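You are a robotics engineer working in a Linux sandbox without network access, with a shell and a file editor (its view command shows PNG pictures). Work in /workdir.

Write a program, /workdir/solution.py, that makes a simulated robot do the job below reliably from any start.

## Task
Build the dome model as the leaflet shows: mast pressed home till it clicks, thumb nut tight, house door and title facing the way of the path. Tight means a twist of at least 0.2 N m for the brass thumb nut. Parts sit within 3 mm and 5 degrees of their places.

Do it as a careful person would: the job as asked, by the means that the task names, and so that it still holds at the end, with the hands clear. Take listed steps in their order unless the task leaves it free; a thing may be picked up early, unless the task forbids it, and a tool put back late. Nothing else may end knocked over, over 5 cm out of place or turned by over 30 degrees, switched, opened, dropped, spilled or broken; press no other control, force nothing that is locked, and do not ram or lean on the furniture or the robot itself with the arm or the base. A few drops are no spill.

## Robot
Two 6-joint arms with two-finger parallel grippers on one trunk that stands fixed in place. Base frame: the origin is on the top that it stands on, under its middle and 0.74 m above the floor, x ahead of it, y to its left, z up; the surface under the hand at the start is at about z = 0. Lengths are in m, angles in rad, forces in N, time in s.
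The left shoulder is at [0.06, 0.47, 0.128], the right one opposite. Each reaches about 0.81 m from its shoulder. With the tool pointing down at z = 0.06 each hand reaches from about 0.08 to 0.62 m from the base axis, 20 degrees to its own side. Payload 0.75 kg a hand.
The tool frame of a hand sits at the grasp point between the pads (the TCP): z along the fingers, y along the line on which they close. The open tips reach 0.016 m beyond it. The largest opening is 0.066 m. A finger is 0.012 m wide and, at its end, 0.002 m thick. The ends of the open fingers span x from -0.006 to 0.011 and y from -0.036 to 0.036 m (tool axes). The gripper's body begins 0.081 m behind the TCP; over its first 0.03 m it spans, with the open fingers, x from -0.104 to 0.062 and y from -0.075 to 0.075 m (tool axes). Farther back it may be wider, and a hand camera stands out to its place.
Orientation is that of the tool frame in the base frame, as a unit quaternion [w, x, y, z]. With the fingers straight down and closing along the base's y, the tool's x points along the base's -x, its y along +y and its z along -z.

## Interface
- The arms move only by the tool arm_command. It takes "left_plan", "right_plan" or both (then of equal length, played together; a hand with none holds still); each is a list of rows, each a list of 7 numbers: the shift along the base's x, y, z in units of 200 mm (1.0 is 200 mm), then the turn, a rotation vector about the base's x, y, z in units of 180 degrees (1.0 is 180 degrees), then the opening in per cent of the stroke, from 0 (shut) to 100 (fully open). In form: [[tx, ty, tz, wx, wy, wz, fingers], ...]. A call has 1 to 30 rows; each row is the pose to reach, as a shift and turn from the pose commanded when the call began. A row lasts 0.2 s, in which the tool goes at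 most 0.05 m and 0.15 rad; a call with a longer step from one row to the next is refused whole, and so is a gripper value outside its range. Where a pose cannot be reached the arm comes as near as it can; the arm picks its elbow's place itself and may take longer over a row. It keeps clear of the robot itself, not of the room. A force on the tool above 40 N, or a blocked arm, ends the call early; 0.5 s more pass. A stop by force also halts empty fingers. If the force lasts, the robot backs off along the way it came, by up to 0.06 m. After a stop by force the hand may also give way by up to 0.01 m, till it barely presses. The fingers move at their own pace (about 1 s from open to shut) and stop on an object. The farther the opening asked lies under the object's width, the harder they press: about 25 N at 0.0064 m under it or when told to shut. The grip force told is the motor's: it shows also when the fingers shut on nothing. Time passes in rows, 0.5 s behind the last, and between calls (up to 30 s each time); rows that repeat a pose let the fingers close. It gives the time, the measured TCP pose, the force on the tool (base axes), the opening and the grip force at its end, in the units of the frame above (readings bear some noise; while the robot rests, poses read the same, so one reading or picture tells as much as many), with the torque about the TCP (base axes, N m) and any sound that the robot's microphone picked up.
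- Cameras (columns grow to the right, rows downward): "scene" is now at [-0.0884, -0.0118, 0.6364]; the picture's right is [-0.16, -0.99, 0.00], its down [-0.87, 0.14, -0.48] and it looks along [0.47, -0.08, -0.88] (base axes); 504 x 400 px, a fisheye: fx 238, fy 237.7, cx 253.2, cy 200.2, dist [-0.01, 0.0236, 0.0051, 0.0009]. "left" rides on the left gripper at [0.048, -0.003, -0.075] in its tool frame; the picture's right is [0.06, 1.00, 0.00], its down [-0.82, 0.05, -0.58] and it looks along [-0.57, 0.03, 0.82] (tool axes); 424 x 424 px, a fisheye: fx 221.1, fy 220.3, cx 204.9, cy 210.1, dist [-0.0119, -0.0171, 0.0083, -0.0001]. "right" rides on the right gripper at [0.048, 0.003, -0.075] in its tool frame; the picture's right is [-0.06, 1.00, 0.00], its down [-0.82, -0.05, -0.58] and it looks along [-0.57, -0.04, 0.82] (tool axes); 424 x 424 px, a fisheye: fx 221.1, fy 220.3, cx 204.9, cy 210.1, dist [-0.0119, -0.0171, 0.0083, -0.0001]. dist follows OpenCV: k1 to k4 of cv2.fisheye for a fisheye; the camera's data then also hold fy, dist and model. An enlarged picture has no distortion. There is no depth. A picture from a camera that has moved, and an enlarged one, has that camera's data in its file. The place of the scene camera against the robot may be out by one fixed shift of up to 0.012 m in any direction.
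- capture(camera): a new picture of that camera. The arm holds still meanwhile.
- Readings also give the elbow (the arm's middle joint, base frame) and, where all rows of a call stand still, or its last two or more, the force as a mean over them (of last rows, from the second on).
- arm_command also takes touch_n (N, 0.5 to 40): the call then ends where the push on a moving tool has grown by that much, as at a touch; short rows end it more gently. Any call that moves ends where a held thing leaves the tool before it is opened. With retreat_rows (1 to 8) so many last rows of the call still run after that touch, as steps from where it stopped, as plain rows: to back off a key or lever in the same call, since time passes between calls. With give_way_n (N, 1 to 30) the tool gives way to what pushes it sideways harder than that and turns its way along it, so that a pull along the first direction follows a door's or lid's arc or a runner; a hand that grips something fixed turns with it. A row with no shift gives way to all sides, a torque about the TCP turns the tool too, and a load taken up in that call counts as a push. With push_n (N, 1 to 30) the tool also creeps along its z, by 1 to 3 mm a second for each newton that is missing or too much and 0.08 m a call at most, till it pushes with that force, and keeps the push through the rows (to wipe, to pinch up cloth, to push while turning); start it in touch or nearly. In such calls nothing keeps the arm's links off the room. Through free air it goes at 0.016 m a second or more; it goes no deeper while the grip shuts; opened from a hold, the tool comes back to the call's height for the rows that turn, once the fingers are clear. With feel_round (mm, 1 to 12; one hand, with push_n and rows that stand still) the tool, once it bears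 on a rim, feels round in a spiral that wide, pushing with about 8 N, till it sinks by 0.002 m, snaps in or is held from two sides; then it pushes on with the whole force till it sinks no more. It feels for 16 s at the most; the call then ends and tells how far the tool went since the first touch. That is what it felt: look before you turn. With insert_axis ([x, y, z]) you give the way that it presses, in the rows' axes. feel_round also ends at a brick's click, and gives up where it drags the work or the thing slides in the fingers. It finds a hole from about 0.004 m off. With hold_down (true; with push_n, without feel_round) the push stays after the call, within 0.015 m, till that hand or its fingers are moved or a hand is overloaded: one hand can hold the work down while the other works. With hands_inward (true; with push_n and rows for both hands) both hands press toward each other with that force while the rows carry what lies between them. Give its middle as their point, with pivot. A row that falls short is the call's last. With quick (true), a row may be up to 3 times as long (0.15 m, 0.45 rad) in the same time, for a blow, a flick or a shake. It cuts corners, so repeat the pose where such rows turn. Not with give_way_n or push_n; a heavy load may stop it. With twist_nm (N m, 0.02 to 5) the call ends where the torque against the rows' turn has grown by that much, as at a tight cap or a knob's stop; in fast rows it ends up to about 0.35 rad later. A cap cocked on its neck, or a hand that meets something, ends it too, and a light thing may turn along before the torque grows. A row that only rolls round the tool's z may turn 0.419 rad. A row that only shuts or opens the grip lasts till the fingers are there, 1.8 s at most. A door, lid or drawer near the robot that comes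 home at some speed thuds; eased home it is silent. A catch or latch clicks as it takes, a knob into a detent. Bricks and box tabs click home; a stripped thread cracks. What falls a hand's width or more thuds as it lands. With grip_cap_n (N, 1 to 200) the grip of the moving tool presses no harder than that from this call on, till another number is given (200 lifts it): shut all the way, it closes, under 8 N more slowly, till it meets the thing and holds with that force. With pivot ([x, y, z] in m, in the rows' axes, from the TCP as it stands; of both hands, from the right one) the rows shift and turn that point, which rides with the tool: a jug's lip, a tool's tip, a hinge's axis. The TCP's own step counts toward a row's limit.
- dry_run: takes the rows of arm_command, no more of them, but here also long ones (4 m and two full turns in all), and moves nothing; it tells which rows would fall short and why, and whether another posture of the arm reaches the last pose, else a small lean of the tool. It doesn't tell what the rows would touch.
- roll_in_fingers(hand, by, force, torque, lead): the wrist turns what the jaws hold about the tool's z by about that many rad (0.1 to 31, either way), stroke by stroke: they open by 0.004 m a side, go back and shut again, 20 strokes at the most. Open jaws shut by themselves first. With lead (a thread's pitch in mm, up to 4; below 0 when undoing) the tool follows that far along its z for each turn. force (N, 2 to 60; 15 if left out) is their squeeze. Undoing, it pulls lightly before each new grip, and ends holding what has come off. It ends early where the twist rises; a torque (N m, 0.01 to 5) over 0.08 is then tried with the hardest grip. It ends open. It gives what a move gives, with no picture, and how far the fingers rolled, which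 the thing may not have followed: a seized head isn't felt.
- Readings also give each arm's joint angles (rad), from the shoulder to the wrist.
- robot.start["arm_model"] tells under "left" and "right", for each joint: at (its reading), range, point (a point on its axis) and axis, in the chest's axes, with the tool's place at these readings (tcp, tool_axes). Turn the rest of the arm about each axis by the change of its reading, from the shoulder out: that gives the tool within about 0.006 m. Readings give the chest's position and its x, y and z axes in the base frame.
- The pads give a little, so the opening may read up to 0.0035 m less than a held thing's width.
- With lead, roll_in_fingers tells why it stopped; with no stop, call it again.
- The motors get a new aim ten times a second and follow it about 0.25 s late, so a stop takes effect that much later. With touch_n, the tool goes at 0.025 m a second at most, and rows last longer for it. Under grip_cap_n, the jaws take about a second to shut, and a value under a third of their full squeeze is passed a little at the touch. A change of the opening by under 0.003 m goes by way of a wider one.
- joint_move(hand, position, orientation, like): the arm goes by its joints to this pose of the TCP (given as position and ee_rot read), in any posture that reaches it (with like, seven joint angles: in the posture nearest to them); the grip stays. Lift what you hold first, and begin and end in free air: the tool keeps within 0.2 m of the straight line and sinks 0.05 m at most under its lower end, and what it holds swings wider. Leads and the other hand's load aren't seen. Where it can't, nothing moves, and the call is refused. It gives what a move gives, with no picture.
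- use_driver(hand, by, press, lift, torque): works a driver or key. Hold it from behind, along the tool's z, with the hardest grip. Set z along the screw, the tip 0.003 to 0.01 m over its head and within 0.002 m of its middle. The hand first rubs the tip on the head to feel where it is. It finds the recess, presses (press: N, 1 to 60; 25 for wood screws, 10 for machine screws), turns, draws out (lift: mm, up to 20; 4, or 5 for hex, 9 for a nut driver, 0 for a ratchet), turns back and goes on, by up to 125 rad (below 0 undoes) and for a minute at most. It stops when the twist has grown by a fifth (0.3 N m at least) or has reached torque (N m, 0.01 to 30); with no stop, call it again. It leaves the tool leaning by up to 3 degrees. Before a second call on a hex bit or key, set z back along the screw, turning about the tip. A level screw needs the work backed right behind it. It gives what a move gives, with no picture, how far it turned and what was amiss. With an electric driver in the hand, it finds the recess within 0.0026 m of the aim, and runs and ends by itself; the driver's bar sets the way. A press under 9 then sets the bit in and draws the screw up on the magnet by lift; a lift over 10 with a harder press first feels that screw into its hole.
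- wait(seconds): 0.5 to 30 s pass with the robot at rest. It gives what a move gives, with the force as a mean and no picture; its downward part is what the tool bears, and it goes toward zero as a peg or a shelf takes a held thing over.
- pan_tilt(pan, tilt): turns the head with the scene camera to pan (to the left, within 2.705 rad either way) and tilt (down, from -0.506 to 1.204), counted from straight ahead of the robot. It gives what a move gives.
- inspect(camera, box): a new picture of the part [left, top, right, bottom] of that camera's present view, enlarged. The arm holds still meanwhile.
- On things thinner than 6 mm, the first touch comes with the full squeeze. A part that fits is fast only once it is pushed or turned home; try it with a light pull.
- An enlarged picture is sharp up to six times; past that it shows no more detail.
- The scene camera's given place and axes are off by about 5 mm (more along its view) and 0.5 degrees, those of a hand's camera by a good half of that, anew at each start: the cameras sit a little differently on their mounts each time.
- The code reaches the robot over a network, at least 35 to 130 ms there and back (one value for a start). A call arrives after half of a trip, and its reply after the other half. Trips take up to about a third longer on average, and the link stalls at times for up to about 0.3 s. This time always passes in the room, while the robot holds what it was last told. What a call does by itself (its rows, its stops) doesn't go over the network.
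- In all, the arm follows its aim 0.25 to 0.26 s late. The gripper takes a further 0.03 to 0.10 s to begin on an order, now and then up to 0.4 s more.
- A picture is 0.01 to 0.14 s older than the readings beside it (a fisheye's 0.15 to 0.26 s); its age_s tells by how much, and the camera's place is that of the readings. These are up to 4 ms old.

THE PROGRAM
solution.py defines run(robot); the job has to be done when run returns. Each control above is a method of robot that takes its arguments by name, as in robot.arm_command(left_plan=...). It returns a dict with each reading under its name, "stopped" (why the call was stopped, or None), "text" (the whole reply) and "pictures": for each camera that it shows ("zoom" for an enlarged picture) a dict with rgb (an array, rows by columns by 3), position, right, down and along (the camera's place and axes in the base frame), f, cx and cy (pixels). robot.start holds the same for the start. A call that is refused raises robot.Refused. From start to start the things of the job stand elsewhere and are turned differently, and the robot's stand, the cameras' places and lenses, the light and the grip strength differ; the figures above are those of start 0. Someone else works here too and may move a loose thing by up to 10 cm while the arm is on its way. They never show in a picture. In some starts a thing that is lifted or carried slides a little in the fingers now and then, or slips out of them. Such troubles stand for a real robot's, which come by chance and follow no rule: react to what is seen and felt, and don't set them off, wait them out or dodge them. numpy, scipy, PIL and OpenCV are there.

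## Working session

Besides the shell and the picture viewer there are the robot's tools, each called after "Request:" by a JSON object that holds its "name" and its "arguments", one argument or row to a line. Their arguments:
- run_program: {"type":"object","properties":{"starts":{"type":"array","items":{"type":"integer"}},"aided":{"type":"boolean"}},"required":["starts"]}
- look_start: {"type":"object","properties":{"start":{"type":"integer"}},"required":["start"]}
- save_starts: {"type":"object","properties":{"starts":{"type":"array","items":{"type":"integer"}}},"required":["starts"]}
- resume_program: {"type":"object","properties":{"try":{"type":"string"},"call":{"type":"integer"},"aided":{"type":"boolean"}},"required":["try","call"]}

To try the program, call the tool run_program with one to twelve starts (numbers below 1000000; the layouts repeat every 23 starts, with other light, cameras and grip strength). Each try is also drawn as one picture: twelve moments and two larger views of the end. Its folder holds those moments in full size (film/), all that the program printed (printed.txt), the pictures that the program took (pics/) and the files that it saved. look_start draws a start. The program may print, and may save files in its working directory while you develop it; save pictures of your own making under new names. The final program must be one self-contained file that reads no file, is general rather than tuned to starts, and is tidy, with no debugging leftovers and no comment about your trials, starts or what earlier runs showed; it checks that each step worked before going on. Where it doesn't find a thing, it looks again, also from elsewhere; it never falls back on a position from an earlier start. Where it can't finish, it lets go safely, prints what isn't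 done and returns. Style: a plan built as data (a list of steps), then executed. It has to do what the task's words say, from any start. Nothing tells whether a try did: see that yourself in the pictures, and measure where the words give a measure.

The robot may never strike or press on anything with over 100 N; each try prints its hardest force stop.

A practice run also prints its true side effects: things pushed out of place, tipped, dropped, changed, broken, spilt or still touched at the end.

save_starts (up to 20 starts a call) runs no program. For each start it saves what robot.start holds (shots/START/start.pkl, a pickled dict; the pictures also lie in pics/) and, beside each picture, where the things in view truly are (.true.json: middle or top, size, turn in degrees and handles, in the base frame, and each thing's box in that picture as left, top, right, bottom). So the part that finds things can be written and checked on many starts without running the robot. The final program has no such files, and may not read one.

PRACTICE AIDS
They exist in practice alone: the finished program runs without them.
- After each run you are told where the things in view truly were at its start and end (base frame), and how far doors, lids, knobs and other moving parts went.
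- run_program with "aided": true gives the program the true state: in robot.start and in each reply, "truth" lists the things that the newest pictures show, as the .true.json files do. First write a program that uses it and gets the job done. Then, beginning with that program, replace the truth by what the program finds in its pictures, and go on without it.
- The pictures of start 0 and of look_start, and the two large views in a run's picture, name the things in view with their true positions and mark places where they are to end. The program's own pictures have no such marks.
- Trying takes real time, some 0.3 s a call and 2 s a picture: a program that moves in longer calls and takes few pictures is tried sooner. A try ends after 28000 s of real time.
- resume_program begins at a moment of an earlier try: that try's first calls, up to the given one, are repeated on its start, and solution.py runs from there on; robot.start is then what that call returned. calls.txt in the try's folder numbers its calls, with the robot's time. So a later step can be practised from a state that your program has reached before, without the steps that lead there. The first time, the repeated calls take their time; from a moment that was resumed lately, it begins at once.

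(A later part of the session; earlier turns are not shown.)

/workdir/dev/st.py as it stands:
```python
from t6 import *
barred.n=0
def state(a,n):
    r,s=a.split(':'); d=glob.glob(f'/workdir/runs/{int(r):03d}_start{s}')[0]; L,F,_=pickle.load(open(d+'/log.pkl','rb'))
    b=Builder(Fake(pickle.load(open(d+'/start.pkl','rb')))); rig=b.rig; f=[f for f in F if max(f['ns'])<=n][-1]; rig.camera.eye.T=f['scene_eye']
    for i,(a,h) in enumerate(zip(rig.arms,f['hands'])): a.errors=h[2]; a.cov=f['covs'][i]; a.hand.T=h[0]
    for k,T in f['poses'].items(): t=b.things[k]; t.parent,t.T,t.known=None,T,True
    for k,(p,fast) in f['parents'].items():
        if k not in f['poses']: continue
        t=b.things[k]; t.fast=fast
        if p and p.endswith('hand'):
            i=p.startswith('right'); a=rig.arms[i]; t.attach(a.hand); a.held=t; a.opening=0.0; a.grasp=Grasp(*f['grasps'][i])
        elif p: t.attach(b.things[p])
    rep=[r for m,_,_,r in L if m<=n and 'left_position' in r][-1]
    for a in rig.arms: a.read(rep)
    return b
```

View /workdir/v/a.png

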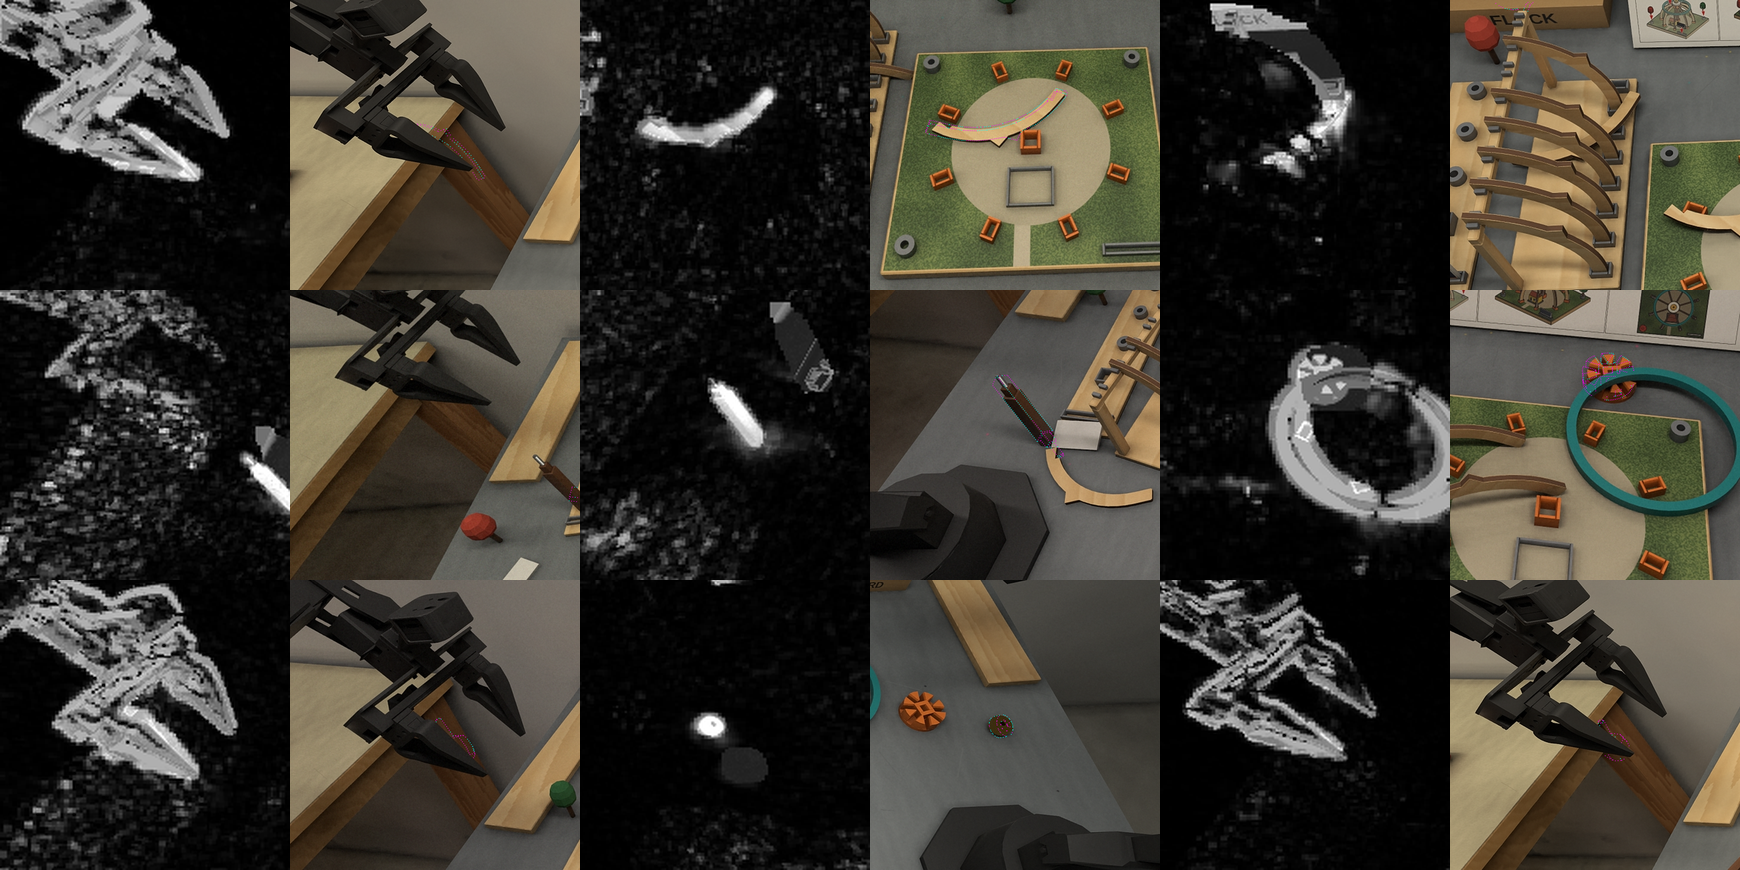

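```bash
cd /workdir && ls && wc -l src/* && cat src/37_fallen.py && cat dev/t13.py
```

```text
__pycache__
dev
pics
runs
shots
solution.py
src
start0
v
   120 src/10_geometry.py
    92 src/20_shapes.py
   123 src/25_parts.py
    94 src/27_kinds.py
   256 src/30_fit.py
   128 src/35_find.py
    94 src/37_fallen.py
    79 src/40_kinematics.py
   242 src/45_arm.py
   299 src/50_rig.py
   282 src/60_plan.py
   389 src/70_work.py
    30 src/80_steps.py
  2228 total


# ---------------------------------------------------------------- searching for a part that may lie anyhow

def changes(old, new):
    """For each pixel of two pictures from one place, how surely it shows something else now: 0 to 1."""
    off = tone(new.smooth) - tone(old.smooth)
    off -= np.median(off, axis=(0, 1))
    return (1 - np.exp(-0.5 * ((off / (0.14, 0.06, 0.06)) ** 2).sum(-1))).astype(np.float32)


class Aspects:
    """How a part looks from all round: for each direction, the area that it shows and points spread over that."""

    def __init__(self, kind):
        self.kind, rng, found = kind, np.random.default_rng(0), []
        self.paints, painted = np.unique(kind.shape.paints, axis=0, return_inverse=True)
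        rays = unit(np.c_[rng.uniform(-kind.radius, kind.radius, (4000, 2)), np.ones(4000)])
        self.directions = unit(rng.normal(size=(300, 3)))
        for direction in self.directions:
            T = pose(swing(direction, -UP), UP) @ shift(*-kind.middle)
            depth, index = first_hits(apply(T, kind.shape.tris), rays)
            hits = np.resize(np.flatnonzero(index >= 0), 64)
            found.append(((index >= 0).mean(), apply(inv(T), rays[hits] * depth[hits, None]) - kind.middle, painted.ravel()[index[hits]]))
        areas, self.points, self.painted = map(np.array, zip(*found))
        self.areas = areas / areas.mean()

    def scores(self, witnesses, turns, middles):
        """How well the witnesses bear out each of these poses, given by its rotation matrix and its middle.

        A pose in which the first witness shows the part floating clear of everything loses by that.
        """
        total = 0
        for witness in witnesses:
            to_eye = inv(witness.view.eye.world)
            R, t = to_eye[:3, :3] @ turns, apply(to_eye, middles)[:, None]
            side = (-(t @ R)[:, 0] @ self.directions.T).argmax(1)
            evidence, free = witness.evidence(self.points[side] @ R.swapaxes(1, 2) + t, self.painted[side])
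            total += self.areas[side] * (evidence * (free > -3 * MM)).mean(1)
            total -= 8 * np.maximum(0, free.min(1) - 12 * MM) * (witness is witnesses[0])
        return total

    def likeliest(self, witnesses, places):
        """The poses that the witnesses bear out best, climbed to from many that pass through these places."""
        kind, rng, count = self.kind, np.random.default_rng(0), 30000
        turns, corners = Rotation.random(count, 0).as_matrix(), self.points[:, 0]
        middles = rng.choice(places, count) - (turns @ rng.choice(corners, count)[..., None])[..., 0]
        for stage, size in enumerate(np.geomspace(0.16, 0.03, 24)):
            if stage % 4 == 0:
                for witness in witnesses:
                    witness.blur(0.4 * size * kind.radius, np.mean(places, 0))
            middles[:, 2] -= np.minimum(0, (turns[:, 2] @ corners.T).min(1) + middles[:, 2])
            scores = self.scores(witnesses, turns, middles).reshape(-1, 12 if stage else 1)
            kept = (scores.argmax(1) + scores.shape[1] * np.arange(len(scores)))[np.argsort(-scores.max(1))[:int(900 * 0.88 ** stage)]]
            best = [(score, pose(R, middle - R @ kind.middle)) for score, R, middle in zip(scores.ravel()[kept], turns[kept], middles[kept])]
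            steps = size * rng.normal(size=(len(kept), 12, 6)) * np.linspace(0, 1, 12)[:, None]
            turns = Rotation.from_rotvec(2 * steps.reshape(-1, 6)[:, 3:]).as_matrix() @ turns[kept].repeat(12, 0)
            middles = kind.radius * steps.reshape(-1, 6)[:, :3] + middles[kept].repeat(12, 0)
        return best


class Witness:
    """How much more each pixel of a view looks like each of some paints than like the known scene.

    changed may tell for any pixels how surely they show something new; below zero, it cannot tell.
    """

    def __init__(self, view, balance, paints, scene, changed=None):
        self.view, self.step = view, 3 if view.dist is None else 2
        pixels = np.stack(np.meshgrid(*(np.arange(0, size, self.step) for size in view.size)), -1)
        scene, inside = [body for body in scene if body is not view.eye.parent], view.inside(pixels, 1)
        tris = np.concatenate([apply(inv(view.eye.world) @ body.world, body.shape.tris) for body in scene])
        self.depth, behind = np.zeros(inside.shape), np.full(inside.shape, -1)
        self.depth[inside], behind[inside] = first_hits(tris, view.rays(pixels[inside]))
        self.depth = np.minimum(self.depth, np.linalg.norm(view.on_level(pixels, 0) - view.eye.at, axis=-1))
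        grounds, ground = np.unique(np.vstack([*(body.shape.paints for body in scene), PAINT["table"]]), axis=0, return_inverse=True)
        tones = tone(view.colours(pixels) * balance)
        usual = np.choose(ground.ravel()[behind], [likeness(tones, paint) for paint in grounds])
        likes = np.array([likeness(tones, paint) for paint in paints])
        self.sharp = 0.5 * (likes - usual) - 0.1 * (1 - likes.max(0))
        if changed:
            new = changed(pixels)
            self.sharp = np.where(new < 0, self.sharp, (0.3 + 0.7 * likes) * new - 0.8 * np.maximum(1 - new, 0.4 * usual))
        self.maps = self.sharp = self.sharp.astype(np.float32)

    def blur(self, metres, place):
        """Spreads the good pixels by so much at this place."""
        width = metres / norm(place - self.view.eye.at) * self.view.focal[0] / self.step
        self.maps = np.array([cv2.GaussianBlur(m + cv2.dilate(m, np.ones((2 * int(width) + 1,) * 2)), (0, 0), width) / 2 for m in self.sharp])

    def evidence(self, points, painted):
        """For points in the camera's axes, each of one of the paints; also how much room is free behind each."""
        cell = at_pixels(np.arange(self.depth.size).reshape(self.depth.shape), self.view.project(points) / self.step)
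        return self.maps.reshape(len(self.maps), -1)[painted, cell], self.depth.ravel()[cell] - np.linalg.norm(points, axis=-1)
"""t13.py [-v] [-p] RUN:START:n1 ... | RUN : replay of find_fallen"""
from st import *
from sh import pic,rundir,logof
import kit
def cases(run):
    for d in sorted(glob.glob(f'/workdir/runs/{run:03d}_start*')):
        for f in logof(d)[1]:
            if 'drop' in f: yield f"{run}:{d.split('start')[-1]}:{f['drop']['n1']}"
def crop(whole,points):
    px=whole.pixels(points); mid=(px.min(0)+px.max(0))/2
    if not whole.inside(mid,10): return None
    half=np.clip(np.ptp(px,axis=0).max()/2,whole.size[0]/12,130); ray=whole.rays(mid); R=swing(UP,ray); f=126/np.tan(half/whole.focal[0])
    g=np.stack(np.meshgrid(np.arange(252.),np.arange(252.)),-1); r=unit(np.dstack([(g-125.5)/f,np.ones((252,252))]))@R.T
    uv=whole.project(r).astype(np.float32); return View(dict(rgb=cv2.remap(whole.rgb,uv[...,0],uv[...,1],cv2.INTER_CUBIC),f=f,cx=125.5,cy=125.5),Body('e',None,pose(R),whole.eye))
def setup(c):
    r,s,n=c.split(':'); a=f'{r}:{s}'; d=rundir(a); L,F,_=logof(d); D=[f['drop'] for f in F if 'drop' in f and f['drop']['n1']==int(n)][0]
    b=state(a,D['n2']); rig=b.rig; P=b.things[D['name']]; P.known=False; P.attach(None,D['at'])
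    for arm in rig.arms: arm.held=None
    H={}
    for m in (D['n0'],D['n1']):
        for arm in rig.arms: arm.read([r_ for k,_,_,r_ in L if k<=m and 'left_position' in r_][-1])
        H[m]={x:x.world for x in rig.scene()}
    rig.latest=Snapshot(View(pic(d,D['n1']),rig.camera.eye),H[D['n1']]); E=Snapshot(View(pic(d,D['n0']),rig.camera.eye),{**H[D['n0']],P:D['old']})
    for cam in (rig.camera,*(x.camera for x in rig.arms)):
        ns=[(m,nm) for m,nm,k,_ in L if D['n1']<=m<=D['n2']+0 and k.get('camera')==cam.name]
        w=[View(pic(d,m),cam.eye) for m,nm in ns if nm=='capture']; z=[View(pic(d,m),cam.eye) for m,nm in ns if nm=='inspect']
        if not w: continue
        def cu(P_,w=w[0],z=z):
            for v in z:
                if v.inside(v.pixels((P_-P_.mean(0))*.45+P_.mean(0)),5).all(): return v
            return crop(w,P_)
        cam.whole=lambda w=w[0]:w; cam.close_up=cu
    tr=[t for m,_,_,r_ in L if m==D['n1'] for t in r_['truth']]; tr0=[t for m,_,_,r_ in L if m==D['n0'] for t in r_['truth']]
    new=[t for t in tr if D['name'].split()[0] in t['name'].replace('hoop','ring') and all(norm(np.subtract(t['centre'],u['centre']))>.004 for u in tr0 if u['name']==t['name'])]
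    return b,P,E,D,new
if __name__=='__main__':
    args=[a for a in sys.argv[1:] if a[0]!='-']; cs=[c for a in args for c in ([a] if ':' in a else cases(int(a)))]; ims=[]; out=''
    if '-v' not in sys.argv: kit.trace=lambda *a:0
    sup=[]; _t=kit.trace
    def tr(*a):
        if a[0]=='fallen': sup.append(float(a[4].split('/')[0]))
        _t(*a)
    kit.trace=tr
    for c in cs:
        b,P,E,D,new=setup(c); sup.clear(); ok=b.rig.find_fallen(P,E); mid=P.middle
        e=min([norm((mid-t['centre'])[:2]-[0,0]) for t in new],default=np.nan); ez=min([abs(mid[2]-t['centre'][2]) for t in new],default=np.nan)
        same=D['ok'] and ok and norm(mid-apply(D['T'],P.kind.middle))<.004
        out+=f" | {c[3:]} {P.name[:5]} {max(sup,default=0):.2f}"+('' if ok else ' NO')+(f' e{e*1000:.0f},{ez*1000:.0f}' if ok and new else '')+(' new' if ok and not same else '')
        if '-p' in sys.argv:
            W,found=DBG['last']
            if not ok: P.attach(None,found[0][1])
            ims+=[np.dstack([np.clip(128+160*W[0].sharp.max(0),0,255)]*3).astype(np.uint8),overlay(W[0].view,[P],b.rig.scene())]
    print(out)
    if ims: mont(ims,'/workdir/v/a.png',4 if len(ims)<=12 else 6,390 if len(ims)<=12 else 290)
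```

```bash
cd /workdir && cat src/50_rig.py
```

```text
# ---------------------------------------------------------------- what is where

ON_TABLE, ROUGHLY, ASKEW = spread(1.5, 0.15, 0.04, 0.4), spread(6, 1.2, 1, 5), spread(4, 3, 12, 8)
LOOSE, SEATED, FAST = spread(2.5, 1.5, 1.5, 4), spread(0.7, 1.5, 1.5, 2.5), spread(0.1, 0.1, 0.15, 0.2)
IN_FINGERS = np.diag([2.5 * MM, 0.4 * MM, 2.5 * MM, 1.2 * DEG, 4 * DEG, 1.1 * DEG]) ** 2
STANDS = {BOARD: 20 * MM, RACK: 9 * MM, HOLDER: 9 * MM}
Sighting = collections.namedtuple("Sighting", "merit support score T")
Snapshot = collections.namedtuple("Snapshot", "view poses")


class Thing(Body):
    """A body of a known kind.

    known: it has been found. fast: it can no longer be lifted. missed_at: where a close look has not shown it.
    """

    def __init__(self, name, kind, T=None, parent=None):
        super().__init__(name, kind.shape, T, parent)
        self.kind, self.known, self.fast, self.missed_at = kind, False, False, []

    @property
    def middle(self):
        return apply(self.world, self.kind.middle)

    def bears(self, point):
        """Whether the point lies over this thing."""
        local, points = apply(inv(self.world), point), self.shape.points
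        return ((local > points.min(0)) & (local < points.max(0)))[:2].all()

    def loosely(self, cov):
        """The covariance in its own axes of a spread that is meant about its middle, in upright axes."""
        return spread_about(pose(self.world[:3, :3].T, self.kind.middle), cov)

    def settle(self):
        """Lays a loose thing level where it is nearly so, and keeps it out of the table."""
        for up in (self.T[:3, :3] @ rest[2, :3] for rest in self.kind.rests):
            if angle_between(up, UP) < 5 * DEG:
                self.T = pose(swing(up, UP) @ self.T[:3, :3], self.middle) @ shift(*-self.kind.middle)
        self.T = shift(z=max(0, -apply(self.T, self.shape.points)[:, 2].min())) @ self.T


class Rig:
    """The robot, and what its cameras have told of the things round it."""

    def __init__(self, robot, things):
        self.robot, self.things = robot, things
        self.heard, self.views, self.outset, self.latest = [], [], None, None
        self.arms = [Arm(self, side) for side in ("left", "right")]
        self.camera = Camera(self, "scene")
        self.stand = Body("robot", Shape(stand_faces([arm.link.shoulder for arm in self.arms])))
        for arm in self.arms:
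            self.true_up_camera(arm)

    def call(self, name, **arguments):
        try:
            reply = getattr(self.robot, name)(**arguments)
        except self.robot.Refused as refusal:
            raise Trouble(f"{name} was refused: {refusal}") from refusal
        self.heard += [str(reply["heard"])] if reply.get("heard") else []
        if "left_position" in reply:
            for arm in self.arms:
                arm.read(reply)
        return reply

    def other(self, arm):
        return self.arms[arm is self.arms[0]]

    def holder_of(self, thing):
        return next((arm for arm in self.arms if arm.held is thing), None)

    def known(self):
        return [thing for thing in self.things if thing.known]

    def riders(self, thing):
        """The things that stand in or on this one."""
        return [other for other in self.things if thing in other.chain()[1:]]

    def scene(self):
        return self.known() + [body for arm in self.arms for body in (arm.hand, *arm.fingers.values())]

    def slack(self, thing):
        """How far a thing may be from where it was last seen."""
        if thing.kind in STANDS:
            return ON_TABLE
        if self.holder_of(thing):
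            return spread_about(inv(thing.T) @ shift(*PAD), IN_FINGERS)
        return FAST if thing.fast and thing.kind is MAST else SEATED if thing.parent else thing.loosely(LOOSE)

    def fit(self, views, wanted, free, needed, least=0.4, **options):
        """A fit that is kept only where it bears out the needed bodies; the hands that took part learn from it."""
        arms = [arm for arm in self.arms if any(arm.hand in body.chain() for body in wanted + [v.eye for v in views])]
        free = {**{arm.hand: arm.doubt() for arm in arms}, **free}
        before = [body.T for body in free]
        fit = Fit(views, wanted, free, self.scene(), **options)
        missed = [body for body in needed if fit.support(body) < least]
        trace_fit(self, fit, views, before, missed)
        if missed:
            for body, T in zip(free, before):
                body.T = T
        else:
            for arm in arms:
                arm.learn(fit.doubt(arm.hand))
        return missed

    def look(self, arm, needed, focus, also=()):
        """Looks with all three cameras and sets the poses right; it is trouble if a needed thing is not there."""
        views = [arm.camera.whole(), self.camera.close_up(focus), self.other(arm).camera.close_up(focus)]
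        self.views = views = [view for view in views if view]
        stands = [stand for stand in self.stands() if norm(stand.at - focus.mean(0)) < 0.35]
        wanted = list(dict.fromkeys([*needed, *also, *stands]))
        free = {thing: self.slack(thing) for thing in wanted}
        missed = (self.fit(views, wanted, free, needed, reaches=(14, 7, 4))
                  and self.fit(views, wanted, {thing: 6 * cov for thing, cov in free.items()}, needed, reaches=(36, 12, 4), tries=20))
        if missed == [arm.held]:
            believed = arm.held.T
            self.find_in_fingers(arm.held)
            missed = self.fit(views, wanted, free, needed, 0.5, reaches=(14, 7, 4))
            arm.held.T = believed if missed else arm.held.T
        if missed:
            missed[0].missed_at.append(missed[0].middle)
            raise Trouble(f"the {missed[0].name} is not where it was")
        if needed[0].kind in FRONTS and self.is_reversed(needed[0]):
            needed[0].T = needed[0].T @ turn_z(np.pi)
            raise Trouble(f"the {needed[0].name} faces the other way")

    def tones_on(self, view, T, points):
        """The tones that the view shows at points of a wall which faces toward -y at this pose, if it shows them."""
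        to_eye = inv(view.eye.world)
        tris = np.concatenate([apply(to_eye @ body.world, body.shape.tris) for body in self.scene() if body is not view.eye.parent])
        points = apply(to_eye @ T, points)
        pixels, free = view.project(points), first_hits(tris, unit(points))[0] > np.linalg.norm(points, axis=1) - 1.5 * MM
        shown = view.inside(pixels) & free & (unit(points) @ (to_eye @ T)[:3, 1] > 0.25)
        return tone(view.colours(pixels[shown])) if shown.mean() > 0.5 else None

    def is_reversed(self, thing):
        """Whether the newest views show the thing's front where its back should be, or the other way round."""
        (*patches, judge), votes = FRONTS[thing.kind], 0
        for view, (turn, sign) in itertools.product(self.views, ((0, 1), (np.pi, -1))):
            tones = [self.tones_on(view, thing.world @ turn_z(turn), patch) for patch in patches]
            if all(patch is not None for patch in tones):
                votes += sign * judge(*tones)
        return votes < 0

    def find_in_fingers(self, part):
        """Tries in the newest views whether a held part has swung or slid between the pads."""
        def tried(T):
            part.T = T
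            fit = Fit(self.views, [part], {part: self.slack(part)}, self.scene(), (14, 7, 4))
            return fit.support(part) ** 2 * fit.hit.sum(), part.T

        poses = [shift(*PAD + slid * UP) @ turn_y(angle * DEG) @ shift(*-PAD) @ part.T
                 for angle in range(-90, 91, 15) for slid in (0, 8 * MM)]
        part.T = max(map(tried, poses), key=FIRST)[1]

    def still_there(self, thing):
        """Checks with the scene camera that a thing is about where it was, unless a close look has just denied it."""
        if not thing.parent and any(norm(place - thing.middle) < MM for place in thing.missed_at):
            return False
        group, close = [thing] + self.riders(thing), self.camera.close_up(ball(thing.middle, 1.3 * thing.kind.radius))
        slack = self.slack(thing) if thing.parent else thing.loosely(4 * ON_TABLE if thing.kind in STANDS else ROUGHLY)
        least = 0.45 if thing.parent and not thing.missed_at else 0.6
        return close and not self.fit([close], group, {thing: slack}, [thing], least, reaches=(16, 8, 4))

    def snapshot(self):
        return Snapshot(self.camera.whole(), {body: body.world for body in self.scene()})

    def is_scenery(self, thing, T):
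        """Whether what is taken for the thing at this pose has been there from the outset, when the thing was elsewhere."""
        was = self.outset and self.outset.poses.get(thing)
        if was is None or norm(apply(was, thing.kind.middle) - apply(T, thing.kind.middle)) < 0.7 * thing.kind.radius:
            return False
        pixels = self.latest.view.pixels(apply(T, thing.shape.cloud()))
        return at_pixels(changes(self.outset.view, self.latest.view), pixels).mean() < 0.3

    def true_up_camera(self, arm):
        """Finds how a hand's camera sits on its mount, from the fingers in its picture."""
        eye, tips = arm.camera.eye, Body("fingertips", T=shift(z=16 * MM), parent=arm.hand)
        eye.attach(tips)
        Fit([arm.camera.lens], list(arm.fingers.values()), {tips: spread(3, 3, 0.8, 0.8)}, reaches=(20, 10, 5, 3), tries=12)
        eye.attach(arm.hand)

    def true_up_scene(self, board):
        """Sets the scene camera's pose so that the board lies flat on the table."""
        corners = apply(board.world, rectangle(130, 110, 0) * MM)
        views = [self.camera.close_up(ball(corner, 0.1)) for corner in corners]
        if self.fit(views, [board], {board: ROUGHLY}, [board], reaches=(12, 6, 3)):
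            raise Trouble("the board is not seen clearly")
        flat = shift(*board.at[:2], STANDS[BOARD]) @ turn_z(heading(board.T[:, 0]))
        self.camera.eye.T, board.T = flat @ inv(board.T) @ self.camera.eye.T, flat

    def stands(self):
        return [thing for thing in self.known() if thing.kind in STANDS]

    def level_at(self, point, thing):
        if thing.kind in STANDS:
            return 0.0
        return next((STANDS[stand.kind] for stand in self.stands() if stand.bears(point)), 0.0)

    def covers(self, thing):
        """The triangles of known things that hide the thing or may be taken for it; flat ground is not among them."""
        covers = [np.zeros((0, 3, 3))]
        for other in self.known():
            tris = apply(other.world, other.shape.tris)
            if thing.kind not in STANDS and (other.kind in STANDS or other.kind is LEAFLET):
                high = tris[..., 2].mean(1) > 0.7 * thing.kind.height + 0.02 * (other.kind in STANDS)
                tris = tris[high | (other.shape.paints == PAINT["orange"]).all(1)]
            covers.append(tris)
        return np.concatenate(covers)

    def sightings(self, thing, camera, view, doubt):
        """Searches the camera's whole view for the thing, and tries the likeliest places close up, one by one."""
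        kind, group = thing.kind, [thing] + self.riders(thing)
        balance, covers = white_balance(view), self.covers(thing)

        def fitted(close, score, T, cov=doubt):
            thing.attach(None, T)
            fit = Fit([close], group, {thing: thing.loosely(cov)}, self.scene(), (20, 8, 4))
            support = fit.hit.sum() / (len(fit.hit) + 8)
            misses = sum(norm(place - thing.middle) < 20 * MM for place in thing.missed_at)
            return Sighting(support + 0.7 * score - 0.15 * misses, support, score, thing.T)

        search = Search(view, balance, group, covers)
        rough = [max((found[0] for found in search.guesses(spot, self.level_at(spot, thing))), key=FIRST)
                 for spot in search.spots(7)]
        for _, T in sorted(rough, key=FIRST, reverse=True)[:4]:
            spot = apply(T, kind.middle)
            close = camera.close_up(ball(spot, 1.4 * kind.radius))
            if close:
                search = Search(close, balance * exposure(view, close), group, covers)
                best = max((fitted(close, *guess) for found in search.guesses(spot, self.level_at(spot, thing))
                            for guess in distinct(found, 6 // len(kind.lies))), key=FIRST)
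                if kind.pinches and kind not in STANDS and best.support < 0.75 and best.score > 0.5:
                    askew = fitted(close, best.score, fitted(close, best.score, best.T, ASKEW).T, ASKEW)
                    best = askew if askew.support > best.support + 0.1 else best
                beside = [best.T @ shift(y=side * 34 * MM) for side in (1, -1) if kind is RACK]
                yield max([best] + [fitted(close, best.score, T) for T in beside], key=FIRST)

    def find(self, thing, camera, view, doubt=ROUGHLY):
        """Sets the thing, with what stands in it, where the camera shows it; tells whether it does."""
        group, parent, best = [thing] + self.riders(thing), thing.parent, Sighting(0, 0, 0, thing.world)
        for member in group:
            member.known = False
        for seen in self.sightings(thing, camera, view, doubt):
            trace("find", thing.name, thing.middle / MM, round(heading(seen.T[:, 0]) / DEG), seen.T[2, :3], f'{seen.support:.2f}/{seen.score:.2f}')
            if seen.support > 0.55 and seen.score > 0.2 and seen.merit > 0.78 and not self.is_scenery(thing, seen.T):
                best = max(best, seen, key=FIRST)
            if best.merit > 1.1:
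                break
        thing.attach(None if best.merit else parent, best.T)
        for member in group:
            member.known = best.merit > 0
        return thing.known

    def find_fallen(self, part, earlier):
        """Searches with all three cameras for the part where the scene has changed since the earlier snapshot."""
        view, aspects, kind, before = self.latest.view, Aspects(part.kind), part.kind, (part.parent, part.T)
        balance, new = white_balance(view), changes(earlier.view, view)
        new[silhouette(view, apply(earlier.poses[part], part.shape.tris), 2)] = -1
        for body, shot in itertools.product(set(self.scene()) - set(self.things), (earlier, self.latest)):
            new[silhouette(view, apply(shot.poses[body], body.shape.tris), 10)] = -1
        ground = view.on_level(np.indices(view.size).T, 0.03)
        heat = np.max([likeness(tone(view.smooth * balance), paint) for paint in aspects.paints if paint.sum() > 120], axis=0)
        heat *= np.maximum(new - 0.3, 0) * np.exp(-np.linalg.norm((ground - part.middle)[..., :2], axis=-1) / 0.3)
        spot = ground.reshape(-1, 3)[cv2.GaussianBlur(heat, (0, 0), 0.4 * kind.radius * view.focal[0] / 0.7).argmax()]
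        close = self.camera.close_up(ball(spot, 1.8 * kind.radius + 0.01))
        if not close:
            return False
        witnesses = [Witness(close, balance * exposure(view, close), aspects.paints, self.scene(),
                             lambda pixels: at_pixels(new, view.project(close.rays(pixels))))]
        for side in (arm.camera.whole() for arm in self.arms):
            self.fit([side], self.stands(), {}, [], reaches=(24, 10, 4))
            witnesses.append(Witness(side, white_balance(side), aspects.paints, self.scene()))
        good = np.argwhere(witnesses[0].sharp.max(0) > 0.5 * witnesses[0].sharp.max())[:, ::-1] * witnesses[0].step
        places = np.vstack([close.on_level(good, z) for z in np.arange(0, 0.16, 0.01)])
        found = distinct(aspects.likeliest(witnesses, places), 8)
        trace_dbg(witnesses, found)
        views = [close] + [arm.camera.close_up(ball(apply(found[0][1], kind.middle), 1.4 * kind.radius)) for arm in self.arms]
        views, sightings = [view for view in views if view], []
        for score, T in found:
            part.attach(None, T)
            for _ in range(2):
                fit = Fit(views, [part], {part: part.loosely(ASKEW)}, self.scene(), (20, 8, 4))
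            sightings.append(Sighting(fit.support(part) + 0.2 * score / found[0][0], fit.support(part), score, part.T))
            trace("fallen", part.name, part.middle / MM, part.T[2, :3], f'{fit.support(part):.2f}/{score:.2f}', fit.hit.sum())
        best = max(sightings, key=FIRST)
        part.known = best.support > 0.6
        part.parent, part.T = (None, best.T) if part.known else before
        return part.known


def distinct(found, count):
    """The first few of these scored poses that are turned differently."""
    kept = []
    for score, T in found:
        if len(kept) < count and all(norm(rotvec(inv(T) @ other)) > 0.3 for _, other in kept):
            kept.append((score, T))
    return kept
```

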